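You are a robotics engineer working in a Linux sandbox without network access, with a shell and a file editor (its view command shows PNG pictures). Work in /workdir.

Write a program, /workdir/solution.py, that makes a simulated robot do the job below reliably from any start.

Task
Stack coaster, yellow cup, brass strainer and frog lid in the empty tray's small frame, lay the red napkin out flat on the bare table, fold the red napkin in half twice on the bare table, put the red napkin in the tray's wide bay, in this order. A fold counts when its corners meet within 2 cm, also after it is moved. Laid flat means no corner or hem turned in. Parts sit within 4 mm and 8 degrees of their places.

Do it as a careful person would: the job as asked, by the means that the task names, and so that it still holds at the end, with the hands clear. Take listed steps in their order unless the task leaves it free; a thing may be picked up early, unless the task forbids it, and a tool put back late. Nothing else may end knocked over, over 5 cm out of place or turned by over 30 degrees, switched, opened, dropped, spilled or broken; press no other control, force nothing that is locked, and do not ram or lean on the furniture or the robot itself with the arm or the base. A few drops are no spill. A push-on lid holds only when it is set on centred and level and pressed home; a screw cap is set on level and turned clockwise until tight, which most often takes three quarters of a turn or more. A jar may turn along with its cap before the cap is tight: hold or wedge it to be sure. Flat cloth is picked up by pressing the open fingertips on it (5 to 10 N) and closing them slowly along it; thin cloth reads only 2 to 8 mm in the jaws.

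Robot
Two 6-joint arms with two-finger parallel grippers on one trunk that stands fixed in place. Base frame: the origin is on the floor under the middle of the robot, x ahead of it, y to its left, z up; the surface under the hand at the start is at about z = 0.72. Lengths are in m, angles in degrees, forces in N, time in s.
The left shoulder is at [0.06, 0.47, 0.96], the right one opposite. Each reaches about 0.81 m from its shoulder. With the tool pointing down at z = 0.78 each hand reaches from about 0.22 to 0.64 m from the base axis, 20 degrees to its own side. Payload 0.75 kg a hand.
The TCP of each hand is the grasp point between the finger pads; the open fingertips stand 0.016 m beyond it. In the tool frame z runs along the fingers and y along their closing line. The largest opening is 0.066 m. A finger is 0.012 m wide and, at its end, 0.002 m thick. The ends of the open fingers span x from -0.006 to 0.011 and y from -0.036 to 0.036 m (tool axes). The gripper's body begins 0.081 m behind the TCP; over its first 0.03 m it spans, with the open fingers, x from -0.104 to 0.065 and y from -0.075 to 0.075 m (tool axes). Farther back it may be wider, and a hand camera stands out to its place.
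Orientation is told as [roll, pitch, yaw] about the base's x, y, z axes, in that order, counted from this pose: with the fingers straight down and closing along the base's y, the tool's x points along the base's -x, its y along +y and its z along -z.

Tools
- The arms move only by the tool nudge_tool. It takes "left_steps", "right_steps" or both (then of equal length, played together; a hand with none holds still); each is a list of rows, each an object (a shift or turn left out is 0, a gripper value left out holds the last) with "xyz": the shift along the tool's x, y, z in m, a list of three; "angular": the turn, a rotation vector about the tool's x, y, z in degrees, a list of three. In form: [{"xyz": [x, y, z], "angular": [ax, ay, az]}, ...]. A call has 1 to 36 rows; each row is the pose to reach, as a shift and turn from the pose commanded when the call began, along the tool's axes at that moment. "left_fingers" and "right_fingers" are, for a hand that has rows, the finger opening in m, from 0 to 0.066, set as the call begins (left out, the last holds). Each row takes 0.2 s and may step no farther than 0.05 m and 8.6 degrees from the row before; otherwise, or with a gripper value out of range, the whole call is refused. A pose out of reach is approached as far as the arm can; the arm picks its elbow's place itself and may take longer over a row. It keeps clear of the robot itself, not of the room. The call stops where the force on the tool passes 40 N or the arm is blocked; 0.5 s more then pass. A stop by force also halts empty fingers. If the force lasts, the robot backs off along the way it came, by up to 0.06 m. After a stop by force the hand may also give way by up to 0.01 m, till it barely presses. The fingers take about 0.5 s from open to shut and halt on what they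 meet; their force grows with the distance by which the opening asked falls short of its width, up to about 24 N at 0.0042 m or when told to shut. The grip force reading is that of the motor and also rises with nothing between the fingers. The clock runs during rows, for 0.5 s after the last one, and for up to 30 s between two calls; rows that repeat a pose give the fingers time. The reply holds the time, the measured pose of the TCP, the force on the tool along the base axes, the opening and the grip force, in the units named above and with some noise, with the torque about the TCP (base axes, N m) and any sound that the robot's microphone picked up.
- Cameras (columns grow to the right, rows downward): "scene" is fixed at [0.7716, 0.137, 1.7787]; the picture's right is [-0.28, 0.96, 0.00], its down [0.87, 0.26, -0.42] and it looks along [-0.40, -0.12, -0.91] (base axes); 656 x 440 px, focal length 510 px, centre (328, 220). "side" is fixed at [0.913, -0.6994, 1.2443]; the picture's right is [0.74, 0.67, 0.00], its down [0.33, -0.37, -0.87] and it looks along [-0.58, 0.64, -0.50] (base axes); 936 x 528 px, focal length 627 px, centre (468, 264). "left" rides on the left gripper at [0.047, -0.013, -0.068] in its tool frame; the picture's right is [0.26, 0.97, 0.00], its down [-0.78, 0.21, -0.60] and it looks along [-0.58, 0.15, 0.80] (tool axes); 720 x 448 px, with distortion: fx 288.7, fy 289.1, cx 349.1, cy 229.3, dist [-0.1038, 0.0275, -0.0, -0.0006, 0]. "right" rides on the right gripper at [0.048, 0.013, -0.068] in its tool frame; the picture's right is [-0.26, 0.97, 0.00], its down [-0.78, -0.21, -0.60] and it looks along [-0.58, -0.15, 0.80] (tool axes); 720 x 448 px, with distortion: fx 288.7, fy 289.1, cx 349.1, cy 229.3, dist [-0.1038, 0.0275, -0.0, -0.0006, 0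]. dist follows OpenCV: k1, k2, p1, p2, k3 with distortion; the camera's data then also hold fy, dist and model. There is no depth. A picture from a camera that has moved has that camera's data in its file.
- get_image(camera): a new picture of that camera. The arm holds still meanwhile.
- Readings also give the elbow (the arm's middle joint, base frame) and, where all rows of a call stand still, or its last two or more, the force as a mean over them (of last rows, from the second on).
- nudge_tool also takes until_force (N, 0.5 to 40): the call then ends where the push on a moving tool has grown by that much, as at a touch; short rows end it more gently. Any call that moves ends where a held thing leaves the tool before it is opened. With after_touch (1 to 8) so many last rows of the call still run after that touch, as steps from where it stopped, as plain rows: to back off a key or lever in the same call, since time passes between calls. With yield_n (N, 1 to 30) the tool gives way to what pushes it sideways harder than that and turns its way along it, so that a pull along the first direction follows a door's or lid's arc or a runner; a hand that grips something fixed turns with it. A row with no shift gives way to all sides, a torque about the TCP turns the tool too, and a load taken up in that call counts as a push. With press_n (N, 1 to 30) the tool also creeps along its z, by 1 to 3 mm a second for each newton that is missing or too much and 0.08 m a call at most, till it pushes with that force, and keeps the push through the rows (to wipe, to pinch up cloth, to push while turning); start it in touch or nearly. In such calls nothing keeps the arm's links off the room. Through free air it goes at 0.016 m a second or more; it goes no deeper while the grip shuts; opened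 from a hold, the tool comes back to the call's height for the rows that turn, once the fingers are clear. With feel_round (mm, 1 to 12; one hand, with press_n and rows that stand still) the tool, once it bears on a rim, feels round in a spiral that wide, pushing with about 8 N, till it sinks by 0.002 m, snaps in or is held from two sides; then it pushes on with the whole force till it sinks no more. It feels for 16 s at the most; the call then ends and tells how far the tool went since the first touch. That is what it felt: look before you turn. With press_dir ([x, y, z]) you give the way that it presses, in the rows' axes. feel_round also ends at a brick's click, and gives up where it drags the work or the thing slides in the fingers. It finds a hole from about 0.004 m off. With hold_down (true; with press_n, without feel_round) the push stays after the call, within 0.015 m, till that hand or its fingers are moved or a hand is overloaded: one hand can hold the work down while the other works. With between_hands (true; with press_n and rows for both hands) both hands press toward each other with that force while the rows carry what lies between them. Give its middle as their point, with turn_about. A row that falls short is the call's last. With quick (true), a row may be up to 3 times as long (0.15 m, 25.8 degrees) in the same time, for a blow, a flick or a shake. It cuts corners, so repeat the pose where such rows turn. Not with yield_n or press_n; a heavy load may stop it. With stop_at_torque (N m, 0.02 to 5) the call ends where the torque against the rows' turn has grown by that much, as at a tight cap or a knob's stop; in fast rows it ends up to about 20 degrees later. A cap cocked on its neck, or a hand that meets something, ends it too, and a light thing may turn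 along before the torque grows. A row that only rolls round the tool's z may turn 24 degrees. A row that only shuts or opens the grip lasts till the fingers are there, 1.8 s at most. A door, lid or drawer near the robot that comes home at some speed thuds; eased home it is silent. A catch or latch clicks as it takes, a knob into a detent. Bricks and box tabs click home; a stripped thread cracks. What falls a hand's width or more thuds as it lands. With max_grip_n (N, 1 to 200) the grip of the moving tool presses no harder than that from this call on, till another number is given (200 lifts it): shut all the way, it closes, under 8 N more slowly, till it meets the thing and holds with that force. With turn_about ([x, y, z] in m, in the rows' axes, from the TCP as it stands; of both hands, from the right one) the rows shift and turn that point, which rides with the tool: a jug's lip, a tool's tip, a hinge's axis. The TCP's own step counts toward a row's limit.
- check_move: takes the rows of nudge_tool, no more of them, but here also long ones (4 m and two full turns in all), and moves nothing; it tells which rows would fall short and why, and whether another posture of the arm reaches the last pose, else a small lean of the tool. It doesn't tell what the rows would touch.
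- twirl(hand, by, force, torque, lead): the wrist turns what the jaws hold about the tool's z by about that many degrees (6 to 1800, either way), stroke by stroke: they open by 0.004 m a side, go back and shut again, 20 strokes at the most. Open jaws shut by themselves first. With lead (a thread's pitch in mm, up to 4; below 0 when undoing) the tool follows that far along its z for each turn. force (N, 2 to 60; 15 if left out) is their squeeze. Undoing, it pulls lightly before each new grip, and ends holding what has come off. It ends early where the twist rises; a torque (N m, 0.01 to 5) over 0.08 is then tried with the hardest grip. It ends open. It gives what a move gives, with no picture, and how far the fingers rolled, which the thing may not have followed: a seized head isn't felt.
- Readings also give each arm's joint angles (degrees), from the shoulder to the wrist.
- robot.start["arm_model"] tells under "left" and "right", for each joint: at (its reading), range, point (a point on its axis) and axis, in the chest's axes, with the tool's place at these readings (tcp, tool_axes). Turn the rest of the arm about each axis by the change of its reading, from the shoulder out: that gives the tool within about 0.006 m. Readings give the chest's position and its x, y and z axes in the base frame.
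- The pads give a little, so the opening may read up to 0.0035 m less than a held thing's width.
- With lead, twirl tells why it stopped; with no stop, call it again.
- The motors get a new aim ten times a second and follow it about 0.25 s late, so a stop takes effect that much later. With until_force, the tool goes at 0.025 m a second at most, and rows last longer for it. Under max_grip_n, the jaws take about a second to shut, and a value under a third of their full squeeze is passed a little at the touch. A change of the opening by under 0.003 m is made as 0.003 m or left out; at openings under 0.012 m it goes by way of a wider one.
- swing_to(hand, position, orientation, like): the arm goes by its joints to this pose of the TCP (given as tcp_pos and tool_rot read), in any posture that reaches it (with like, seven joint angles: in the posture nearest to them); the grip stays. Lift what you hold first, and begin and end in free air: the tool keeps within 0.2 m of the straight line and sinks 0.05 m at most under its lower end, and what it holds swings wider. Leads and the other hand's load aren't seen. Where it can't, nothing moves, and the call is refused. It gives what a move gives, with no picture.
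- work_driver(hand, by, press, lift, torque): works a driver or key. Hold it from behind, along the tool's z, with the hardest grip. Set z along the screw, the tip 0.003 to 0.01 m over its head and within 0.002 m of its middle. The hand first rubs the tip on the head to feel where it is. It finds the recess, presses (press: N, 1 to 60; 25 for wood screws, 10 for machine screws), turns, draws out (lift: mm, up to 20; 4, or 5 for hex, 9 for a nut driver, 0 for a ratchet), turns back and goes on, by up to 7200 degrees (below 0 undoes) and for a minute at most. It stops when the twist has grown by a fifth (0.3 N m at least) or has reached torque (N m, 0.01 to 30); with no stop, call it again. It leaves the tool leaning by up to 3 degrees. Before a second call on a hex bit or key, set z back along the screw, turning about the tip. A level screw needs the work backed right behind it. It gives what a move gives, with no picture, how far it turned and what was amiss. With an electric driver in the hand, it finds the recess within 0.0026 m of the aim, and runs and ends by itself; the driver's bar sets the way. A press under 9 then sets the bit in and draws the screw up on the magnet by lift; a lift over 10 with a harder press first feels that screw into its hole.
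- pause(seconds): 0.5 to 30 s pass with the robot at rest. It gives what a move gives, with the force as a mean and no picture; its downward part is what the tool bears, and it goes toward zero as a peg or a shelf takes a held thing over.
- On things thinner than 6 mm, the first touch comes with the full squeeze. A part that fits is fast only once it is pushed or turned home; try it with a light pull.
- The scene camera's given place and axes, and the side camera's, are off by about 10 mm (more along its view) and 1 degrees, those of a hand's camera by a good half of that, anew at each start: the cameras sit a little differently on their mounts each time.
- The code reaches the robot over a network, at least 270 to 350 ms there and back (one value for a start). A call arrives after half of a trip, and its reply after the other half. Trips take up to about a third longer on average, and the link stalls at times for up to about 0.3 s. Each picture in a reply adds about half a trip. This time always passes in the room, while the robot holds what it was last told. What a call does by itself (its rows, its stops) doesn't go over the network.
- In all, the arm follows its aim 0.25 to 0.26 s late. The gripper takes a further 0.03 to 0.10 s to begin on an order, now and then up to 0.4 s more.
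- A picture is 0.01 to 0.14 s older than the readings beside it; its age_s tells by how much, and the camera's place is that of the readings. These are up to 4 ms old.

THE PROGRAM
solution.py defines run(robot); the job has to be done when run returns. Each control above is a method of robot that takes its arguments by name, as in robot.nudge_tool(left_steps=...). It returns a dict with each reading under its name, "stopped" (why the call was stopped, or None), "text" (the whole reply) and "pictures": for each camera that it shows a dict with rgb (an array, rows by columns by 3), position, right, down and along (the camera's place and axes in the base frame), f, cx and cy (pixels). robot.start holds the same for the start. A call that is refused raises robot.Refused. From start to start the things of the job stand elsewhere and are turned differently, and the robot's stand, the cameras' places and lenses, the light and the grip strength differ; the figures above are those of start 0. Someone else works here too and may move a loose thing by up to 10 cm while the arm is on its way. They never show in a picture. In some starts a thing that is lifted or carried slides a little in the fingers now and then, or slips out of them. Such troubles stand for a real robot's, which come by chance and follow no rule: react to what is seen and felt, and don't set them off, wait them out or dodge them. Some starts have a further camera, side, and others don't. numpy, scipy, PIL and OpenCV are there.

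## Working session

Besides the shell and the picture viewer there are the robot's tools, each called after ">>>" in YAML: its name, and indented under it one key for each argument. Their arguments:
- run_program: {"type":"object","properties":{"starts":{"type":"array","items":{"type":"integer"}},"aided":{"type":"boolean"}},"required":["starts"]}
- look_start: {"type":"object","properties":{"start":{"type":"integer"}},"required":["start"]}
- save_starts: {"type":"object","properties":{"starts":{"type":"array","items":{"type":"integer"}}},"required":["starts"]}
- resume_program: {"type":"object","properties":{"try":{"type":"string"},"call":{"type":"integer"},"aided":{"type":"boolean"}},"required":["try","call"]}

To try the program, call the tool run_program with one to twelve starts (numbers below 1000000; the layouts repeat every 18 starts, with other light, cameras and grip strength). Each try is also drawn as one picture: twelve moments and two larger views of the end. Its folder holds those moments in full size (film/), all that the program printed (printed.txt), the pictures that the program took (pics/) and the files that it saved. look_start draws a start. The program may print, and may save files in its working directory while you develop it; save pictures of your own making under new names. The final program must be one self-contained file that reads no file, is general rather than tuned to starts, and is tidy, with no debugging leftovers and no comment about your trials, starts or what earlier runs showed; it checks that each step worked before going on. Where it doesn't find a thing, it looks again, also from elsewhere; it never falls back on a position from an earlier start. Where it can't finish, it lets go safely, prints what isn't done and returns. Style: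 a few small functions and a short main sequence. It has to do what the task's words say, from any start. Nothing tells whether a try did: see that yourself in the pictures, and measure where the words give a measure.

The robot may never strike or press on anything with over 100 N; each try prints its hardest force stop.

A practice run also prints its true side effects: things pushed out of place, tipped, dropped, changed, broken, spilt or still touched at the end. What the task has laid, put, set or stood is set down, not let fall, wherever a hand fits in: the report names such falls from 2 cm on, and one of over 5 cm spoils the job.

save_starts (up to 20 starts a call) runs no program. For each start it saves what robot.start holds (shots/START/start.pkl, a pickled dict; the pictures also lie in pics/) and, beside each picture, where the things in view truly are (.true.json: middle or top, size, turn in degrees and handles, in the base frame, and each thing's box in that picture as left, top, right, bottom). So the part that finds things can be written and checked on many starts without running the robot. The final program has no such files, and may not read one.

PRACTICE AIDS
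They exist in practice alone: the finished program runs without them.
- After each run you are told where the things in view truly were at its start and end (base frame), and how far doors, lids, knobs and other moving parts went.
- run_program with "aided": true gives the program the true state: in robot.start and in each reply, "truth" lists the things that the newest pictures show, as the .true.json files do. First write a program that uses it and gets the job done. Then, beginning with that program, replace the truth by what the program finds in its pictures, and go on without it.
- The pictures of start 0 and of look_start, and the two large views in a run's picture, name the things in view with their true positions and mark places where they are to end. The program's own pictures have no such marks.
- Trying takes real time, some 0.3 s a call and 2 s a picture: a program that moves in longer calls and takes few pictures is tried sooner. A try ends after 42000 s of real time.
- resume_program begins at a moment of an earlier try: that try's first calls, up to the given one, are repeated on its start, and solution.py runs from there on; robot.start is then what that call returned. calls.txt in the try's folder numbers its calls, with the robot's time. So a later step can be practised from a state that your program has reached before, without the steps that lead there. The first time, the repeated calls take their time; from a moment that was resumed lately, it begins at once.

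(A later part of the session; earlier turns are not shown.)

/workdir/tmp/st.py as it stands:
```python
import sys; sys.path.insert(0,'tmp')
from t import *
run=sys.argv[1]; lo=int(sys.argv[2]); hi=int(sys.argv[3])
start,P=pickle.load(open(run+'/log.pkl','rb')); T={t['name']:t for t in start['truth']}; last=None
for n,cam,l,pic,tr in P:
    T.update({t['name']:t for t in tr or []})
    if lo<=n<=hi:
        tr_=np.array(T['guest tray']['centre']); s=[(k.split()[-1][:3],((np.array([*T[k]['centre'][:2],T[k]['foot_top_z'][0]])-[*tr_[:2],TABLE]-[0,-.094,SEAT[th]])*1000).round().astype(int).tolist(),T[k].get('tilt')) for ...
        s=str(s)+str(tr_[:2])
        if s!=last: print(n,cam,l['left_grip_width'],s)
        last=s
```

View /workdir/tmp/v.png

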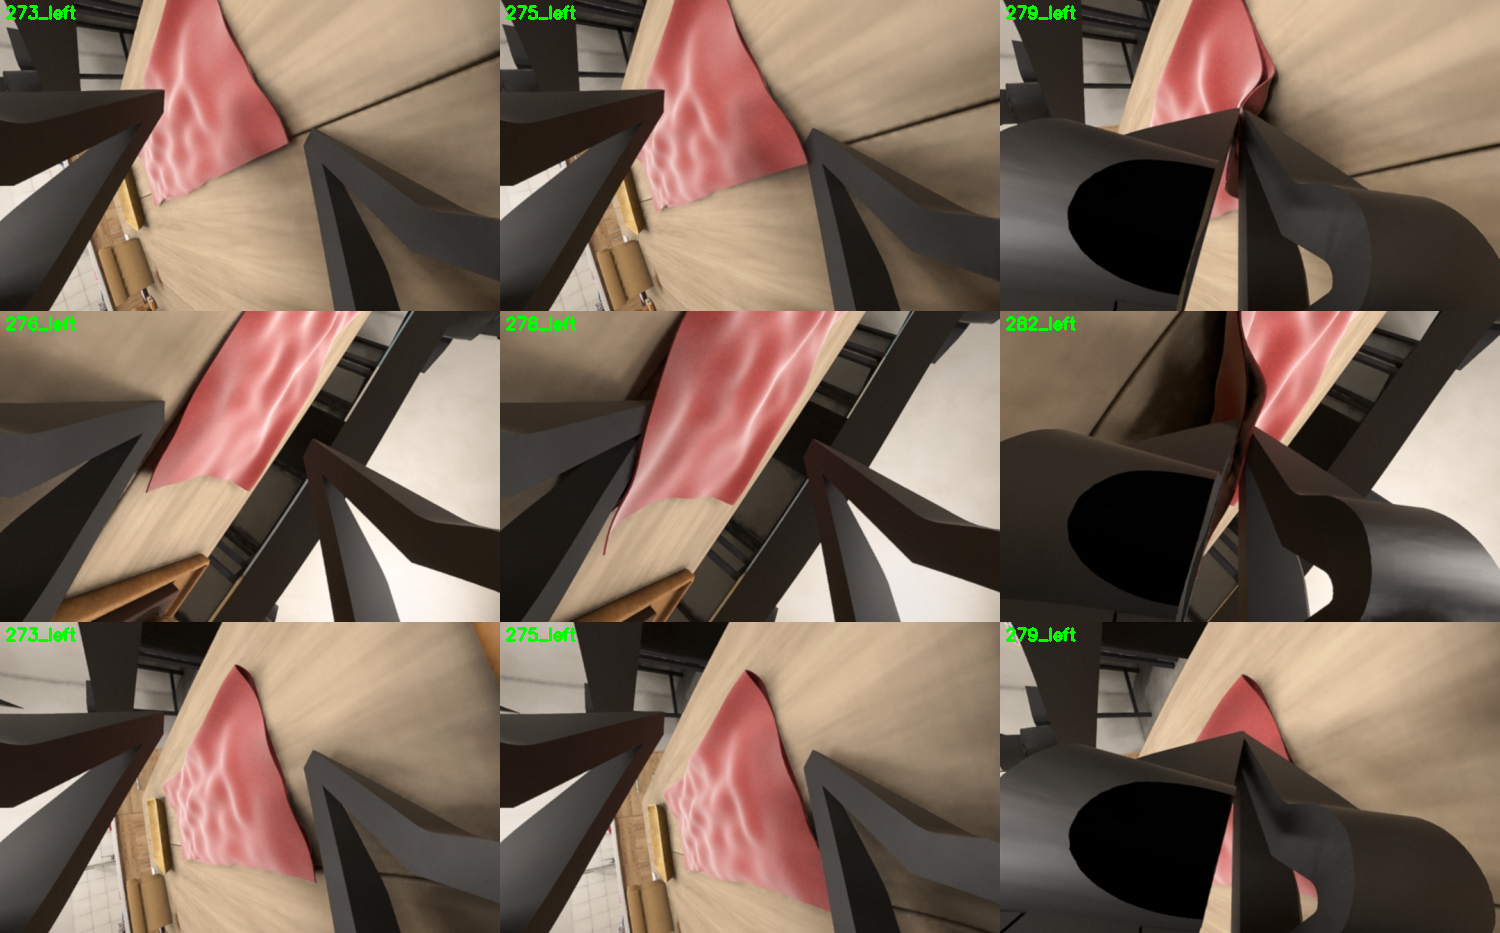

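```bash
cd /workdir
cat tmp/lib.py | head -30; cat src/c_vision.py | sed -n 1,110p; grep -n "Thing(" src/c_vision.py | cut -c1-220
```

```text
import sys; sys.path.insert(0,"/workdir/tmp")
import pickle,sys,json,glob,time
for f in sorted(glob.glob('/workdir/src/*.py')): exec(compile(open(f).read(),f,'exec'))
np.set_printoptions(precision=3,suppress=True,linewidth=200)
def truth(n):
    T={}
    for f in glob.glob(f'/workdir/shots/{n}/pics/*.true.json'):
        for t in json.load(open(f))['things']: T[t['name']]=t
    if 'guest tray' not in T: b=T["tray's wide bay"]['top']; T['guest tray']=dict(centre=[b[0],b[1]-.044,.728],yaw=-90.,foot_top_z=[.72,.736])
    return T
def startof(n): return pickle.load(open(f'/workdir/shots/{n}/start.pkl','rb'))
def furnish_true(room,T):
    t=np.array(T['guest tray']['centre']); d=T['bamboo dish']
    room.put('tray',t,[.095,.14,.008]); room.put('stack',[t[0],t[1]-.0915,.775],[.026,.026,.055])
    room.put('dish',d['centre'],[.086,.086,.011],d['yaw']); room.put('crate',[t[0]+.115+.2,t[1]+.04+.2,.875],[.2,.2,.155])
NAMES={'guest tray':TRAY,'bamboo dish':DISH,'wooden coaster':COASTER,'yellow guest cup':CUP,'brass strainer':STRAINER,'frog lid':LID}
def tpose(t):
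    return level([*t['centre'][:2],t['foot_top_z'][0] if 'foot_top_z' in t else TABLE],t['yaw']+90)
def draw(view,things,im=None,s=1):
    im=cv2.resize(view.rgb[...,::-1].copy(),None,fx=s,fy=s,interpolation=cv2.INTER_CUBIC) if im is None else im
    for th in things:
        p=view.project(apply(th.pose,th.hull))
        if np.abs(p).max()<3000: cv2.polylines(im,[cv2.convexHull(((p+.5)*s*16-8).astype(np.int32))],True,(0,255,0),1,cv2.LINE_AA,4)
    return im
from mont import mont
from PIL import Image
class Fake:
    def __init__(s,start): s.start=start
def loadrun(run):
    start,P=pickle.load(open(run+'/log.pkl','rb')); rig=Rig(Fake(start)); V=[]; T={t['name']:t for t in start.get('truth',[])}


# ---------------------------------------------------------------- pictures

class Stand:
    """The scene camera's mount: its shift and turn from the given place."""

    SPREAD = np.array([.015] * 3 + [.025] * 3)
    side = "scene"

    def __init__(self):
        self.error, self.wood = np.zeros(6), None


class View:
    """One picture, and the way between its pixels and the base frame."""

    def __init__(self, picture, mount, others=()):
        self.rgb, self.mount = np.asarray(picture["rgb"]), mount
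        axes = np.array([picture["right"], picture["down"], picture["along"]]).T
        self.given = frame(Rotation.from_matrix(axes).as_matrix(), picture["position"])
        self.lens = np.array([[picture["f"], 0, picture["cx"]],
                              [0, picture.get("fy", picture["f"]), picture["cy"]], [0, 0, 1.0]])
        self.warp = np.array(picture.get("dist", np.zeros(5)), float)
        self.clear = np.ones(self.rgb.shape[:2], np.float32)
        if isinstance(mount, Arm):
            self.joints, self.width = mount.joints, mount.width
            self.given = np.linalg.inv(mount.read) @ self.given
        self.known = None
        self.mask_arms(others)
        soft = cv2.GaussianBlur(self.rgb.astype(np.float32), (0, 0), 0.7)
        logs = np.log(soft + 8)
        self.warmth = (soft[..., 0] - soft[..., 2]) / (soft.sum(2) + 10)
        self.tints = np.dstack([logs[..., 0] - logs[..., 1], logs[..., 1] - logs[..., 2], np.log(soft.mean(2) + 8)])
        if mount.wood is None:
            tints, seen = self.from_above(grid([.36, -.4], [.7, .3], .005), wood=0)
            bright = tints[seen][tints[seen][:, 2] > np.percentile(tints[seen][:, 2], 40)]
            mount.wood = np.median(bright, 0)

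    def poses(self):
        """The poses of the hand, if any, and of the camera, with the mount's errors as now known."""
        error = self.mount.error
        if self.known is None or (self.known[0] != error).any():
            hand = self.mount.true_pose(self.joints, error) if isinstance(self.mount, Arm) else np.eye(4)
            self.known = error.copy(), hand, hand @ nudged(self.given, error[-6:])
        return self.known[1:]

    hand = property(lambda self: self.poses()[0])
    pose = property(lambda self: self.poses()[1])

    def shows(self, point, within=9.0):
        """Whether a point falls on the picture; for a hand's camera, also whether it is this near."""
        near = norm(point - self.pose[:3, 3]) < within or isinstance(self.mount, Stand)
        return near and bool(np.all(np.abs(self.project(point) / self.clear.shape[::-1] - 0.5) < 0.55))

    def mask_arms(self, others):
        """Marks the pixels that the camera's own fingers or the other arms may cover."""
        eye = self.pose[:3, 3]
        if isinstance(self.mount, Arm):
            for side in (-1, 1):
                outline = [(x, side * (self.width / 2 + y), -back) for back, x0, x1, y1 in FINGER
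                           for x in (x0, x1) for y in (-.002, y1)]
                pixels = self.project(apply(self.hand, outline)).astype(np.int32)
                cv2.fillConvexPoly(self.clear, cv2.convexHull(pixels), 0)
        for arm in others:
            for ball, radius in zip(*arm.outline()):
                if (ball - eye) @ self.pose[:3, 2] > 0.5 * norm(ball - eye):
                    size = self.lens[0, 0] * (radius + 0.003) / ((ball - eye) @ self.pose[:3, 2])
                    cv2.circle(self.clear, self.project(ball).astype(int).tolist(), int(size), 0, -1)

    def without(self, *things):
        """The same picture with these things masked."""
        view = copy.copy(self)
        view.clear = self.clear.copy()
        for thing in things:
            pixels = self.project(apply(thing.pose, thing.hull * [1.1, 1.1, 1])).astype(np.int32)
            cv2.fillConvexPoly(view.clear, cv2.convexHull(pixels), 0)
        return view

    def project(self, points):
        """Pixels of points; those far outside the field of view stay far outside."""
        seen = (np.asarray(points) - self.pose[:3, 3]) @ self.pose[:3, :3]
        depth = np.maximum(seen[..., 2], 1e-3)
        x, y = seen[..., 0] / depth, seen[..., 1] / depth
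        k1, k2, p1, p2, k3 = self.warp
        r = np.minimum(x * x + y * y, 4)
        gain = 1 + r * (k1 + r * (k2 + r * k3))
        u = x * gain + 2 * p1 * x * y + p2 * (r + 2 * x * x)
        v = y * gain + 2 * p2 * x * y + p1 * (r + 2 * y * y)
        return np.stack([u, v], -1) * self.lens[[0, 1], [0, 1]] + self.lens[:2, 2]

    def rays(self, pixels):
        pixels = np.asarray(pixels, float).reshape(-1, 1, 2)
        flat = cv2.undistortPointsIter(pixels, self.lens, self.warp, None, None, (3, 30, 1e-9))[:, 0]
        return unit(np.c_[flat, np.ones(len(flat))] @ self.pose[:3, :3].T)

    def ground(self, pixels, height=0.0):
        """Where the pixels' rays meet a level plane this high over the table."""
        rays, eye = self.rays(pixels), self.pose[:3, 3]
        return eye + rays * ((TABLE + height - eye[2]) / np.minimum(rays[:, 2], -1e-3))[:, None]

    def from_above(self, points, wood=None):
        """The tints at a grid of points, less those of the table's wood, and which points are in sight.

        Tints are the logs of red over green, of green over blue and of the brightness.
        """
        pixels = self.project(points)
        return sample(self.tints, pixels) - (self.mount.wood if wood is None else wood), sample(self.clear, pixels) > .99


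252:TRAY = Thing("tray", [(95, 140, 8.5, 5), (95, 140, 8.5, 14), (92.6, 137.6, 8.5, 0)],
254:DISH = Thing("dish", [(86, 86, 21, 19), (75, 75, 21, 0)],
256:COASTER = Thing("coaster", [(40 - inset, 27 - inset, 2.6 - inset, z) for inset, z in
260:CUP = Thing("cup", turned((26.2, 50), (27.6, 48), (27.3, 20), (25.5, 14), (20, 4)),
262:STRAINER = Thing("strainer", turned((26.2, 31.5), (26.2, 24), (19, 0)),
266:BORE = Thing("strainer's bore", turned((19.6, 32)), None, .032, lambda warmth, red, yellow, light: -light / 3)
267:LID = Thing("lid", turned((26.4, 9.6), (26.4, 6)),
```

```bash
cd /workdir && ls && wc -l src/*.py dev/hooks.py dev/st.py dev/x30.py && cat build.sh && cat src/a_base.py src/b1_room.py
```

```text
__pycache__
bak
build.sh
dev
lg.sh
pics
pin.sh
r.sh
res.sh
runs
shots
show.sh
solution.py
src
start0
states
tmp
v2.sh
v3.sh
v4.sh
  103 src/a_base.py
   90 src/b1_room.py
  255 src/b2_robot.py
  270 src/c_vision.py
  156 src/d_survey.py
  206 src/e_stack.py
  129 src/f_cloth.py
  160 src/g_lay.py
  296 src/h_fold.py
   29 src/i_main.py
  139 dev/hooks.py
   38 dev/st.py
   23 dev/x30.py
 1894 total
#!/bin/sh
# usage: build.sh [dev main]; without argument: the final program
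cd /workdir
if [ -n "$1" ]; then cat src/*.py dev/hooks.py "$@" > solution.py; else cat src/*.py > solution.py; fi
python3 -m py_compile solution.py && wc -l solution.py
"""Stacks a guest tea set in its tray, then lays out, folds and stows the napkin.

The scene camera finds things and checks each step; the hand cameras calibrate the arms
and measure close up. A hand's pose is that of the point between its fingertips.
Lengths are in metres and angles in degrees unless a comment says otherwise.
"""
import copy
from collections import namedtuple
from contextlib import suppress
from functools import partial

import cv2
import numpy as np
from scipy import ndimage
from scipy.optimize import least_squares
from scipy.spatial.transform import Rotation

TABLE = 0.72                 # height of the table top
TIP = 0.016                  # fingertips beyond the TCP
OPEN = 0.066                 # largest finger opening
UP = np.array([0.0, 0.0, 1.0])


class Trouble(Exception):
    """A step that could not be done."""


# ---------------------------------------------------------------- geometry

def turn(vector):
    """Rotation matrix of a rotation vector in radians."""
    return cv2.Rodrigues(np.asarray(vector, float))[0]


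def frame(rotation=np.eye(3), position=(0, 0, 0)):
    pose = np.eye(4)
    pose[:3, :3], pose[:3, 3] = rotation, position
    return pose


def level(position, yaw=0.0):
    return frame(turn(UP * np.radians(yaw)), position)


def hand_pose(tip, yaw=0.0, lean=0.0):
    """Fingers down, closing across the heading yaw and leaning toward it."""
    return level(tip, yaw) @ frame(turn([0, -np.radians(lean), 0]) @ np.diag([-1.0, 1, -1]))


def aimed(target, yaw, lean, away):
    """A hand pose at a distance from the target, which then shows clear of the fingers in its camera."""
    return hand_pose(target, yaw, lean) @ frame(position=[0.3 * away - 0.014, 0, -away])


def shifted(pose, by):
    return frame(position=by) @ pose


def nudged(pose, change):
    """The pose after a shift and a turn (radians) about its own origin."""
    return frame(turn(change[3:]) @ pose[:3, :3], pose[:3, 3] + change[:3])


def apply(pose, points):
    return np.asarray(points) @ pose[:3, :3].T + pose[:3, 3]


def gap(a, b):
    """Shift and rotation vector (radians) from pose a to pose b, in base axes."""
    return b[:3, 3] - a[:3, 3], Rotation.from_matrix(b[:3, :3] @ a[:3, :3].T).as_rotvec()


def between(a, b, share):
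    shift, spin = gap(a, b)
    return frame(turn(spin * share) @ a[:3, :3], a[:3, 3] + shift * share)


def norm(v):
    return np.linalg.norm(v, axis=-1)


def dot(a, b):
    return np.sum(a * b, axis=-1)


def unit(v):
    return v / (norm(v)[..., None] + 1e-12)


def heading(v):
    return np.degrees(np.arctan2(v[1], v[0]))


def toward(yaw):
    return np.array([np.cos(np.radians(yaw)), np.sin(np.radians(yaw)), 0.0])


def wrap(angle, period=360):
    return (angle + period / 2) % period - period / 2


def at_height(point, height):
    return np.array([point[0], point[1], TABLE + height])


# ---------------------------------------------------------------- keeping clear

def hand_balls():
    """Balls that enclose a hand, fingers first: x, y, z and radius in its frame, and the side it opens to."""
    fingers = [(0, side * r / 2, -back, r, side) for back, r in ((.03, .009), (.055, .015), (.08, .021))
               for side in (-1, 1)]
    rail = [(x, y, -.11, .017, 0) for x in (-.015, .015) for y in (-.06, -.03, 0, .03, .06)]
    camera = [(x, y, -.093, .016, 0) for x in (.04, .053) for y in (-.012, .012)]
    rest = [(-.05, 0, -.125, .025, 0), (-.085, 0, -.125, .028, 0), (-.085, 0, -.15, .025, 0),
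            (0, 0, -.15, .04, 0), (0, 0, -.19, .04, 0)]
    return np.array(fingers + rail + camera + rest)


class Room:
    """What the arms must keep clear of, and how far poses fail to."""

    BALLS = hand_balls()
    RADII = np.r_[BALLS[:, 3], [.04] * 5]
    MARGIN = 0.007

    def __init__(self):
        self.boxes, self.edge = {}, None
        self.put("platform", [-.04, 0, .81], [.218, .62, .05])

    def put(self, name, middle, half, yaw=0.0):
        self.boxes[name] = (level(middle, yaw), np.array(half))

    def top_near(self, point, radius):
        """The height of the tallest thing on the table within a radius of a point."""
        return max([TABLE] + [pose[2, 3] + half[2] for pose, half in self.boxes.values() if norm(
            np.maximum(np.abs((point - pose[:3, 3]) @ pose[:3, :2]) - half[:2], 0)) <= radius])

    def bare(self, points, margin):
        """Whether all points lie on the bare table, with a margin to its edge and to the things on it."""
        return all(point[0] > self.edge + margin and self.top_near(point, margin) == TABLE for point in points)

    def arm_strain(self, arm, poses, width):
        """For a stack of poses: the centres of the arm's balls, and by how much each limit is passed."""
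        elbow, wrist, angles = arm.posture(poses)
        local = self.BALLS[:, :3] + np.outer(self.BALLS[:, 4], [0, width / 2, 0])
        hand = np.einsum("nij,kj->nki", poses[:, :3, :3], local) + poses[:, None, :3, 3]
        balls = np.hstack([hand, wrist[:, None] + (elbow - wrist)[:, None] * np.linspace(0, 1, 5)[:, None]])
        span = norm(wrist - arm.shoulder)[:, None]
        down, aside = angles[:, 1:2] * np.cos(np.radians(angles[:, :1])), angles[:, 1:2] * np.sin(np.radians(angles[:, :1]))
        over = [span - 0.57, 0.2 - span, (np.abs(angles[:, 1:]) - [118, 162]) / 500, (29 - down - np.hypot(aside, 10)) / 500,
                (TABLE + self.MARGIN + self.RADII - balls[..., 2])[:, 6:]]
        for pose, half in self.boxes.values():
            beyond = np.abs((balls - pose[:3, 3]) @ pose[:3, :3]) - half
            over.append(self.RADII + self.MARGIN - norm(np.maximum(beyond, 0)) - np.minimum(beyond.max(-1), 0))
        return balls, np.hstack(over)

    def strain(self, poses, widths):
        """By how much each limit is passed, for stacks of poses of one or both arms."""
        parts = [self.arm_strain(arm, poses[arm], widths[arm]) for arm in poses]
        over = [part[1] for part in parts]
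        if len(parts) == 2:
            apart = norm(parts[0][0][:, :, None] - parts[1][0][:, None]) - self.RADII - self.RADII[:, None]
            over.append(1.5 * self.MARGIN - apart.min(-1))
        return np.maximum(np.hstack(over), 0)

    def ease(self, goals, widths, give, change=None):
        """Poses near the goals that pass no limit, the change that leads to them and the strain left.

        give tells, for each arm that may yield, how readily it does: the shift, then the turns
        about its heading, its closing line and the vertical.
        """
        scale = np.concatenate([np.r_[[g[0]] * 3, np.radians(g[1:])] for g in give.values()])
        last = np.zeros(len(scale)) if change is None else change
        change, probes = last, np.vstack([np.zeros(len(scale)), np.eye(len(scale)) * 0.01])

        def varied(changes):
            poses = {arm: np.repeat(goal[None], len(changes), 0) for arm, goal in goals.items()}
            for arm, part in zip(give, np.split(changes * scale, len(give), 1)):
                axes = level([0, 0, 0], heading(goals[arm][:3, 1]) - 90)[:3, :3]
                tilt, spin = (Rotation.from_rotvec(part[:, 3:] * share @ axes.T) for share in ([1, 1, 0], [0, 0, 1]))
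                poses[arm][:, :3, :3] = (spin * tilt).as_matrix() @ goals[arm][:3, :3]
                poses[arm][:, :3, 3] += part[:, :3]
            return poses

        for count in range(30):
            over = self.strain(varied(change + probes), widths) / 0.001
            slope = (over[1:] - over[0]) / 0.01
            step = np.linalg.solve(slope @ slope.T + np.eye(len(scale)), -slope @ over[0] - change + 0.5 * last)
            if norm(step) < 0.01:
                break
            change = change + step / max(1, norm(step) / (0.5 * 0.85 ** count))
        poses = varied(change[None])
        return {arm: poses[arm][0] for arm in give}, change, self.strain(poses, widths).max()
```

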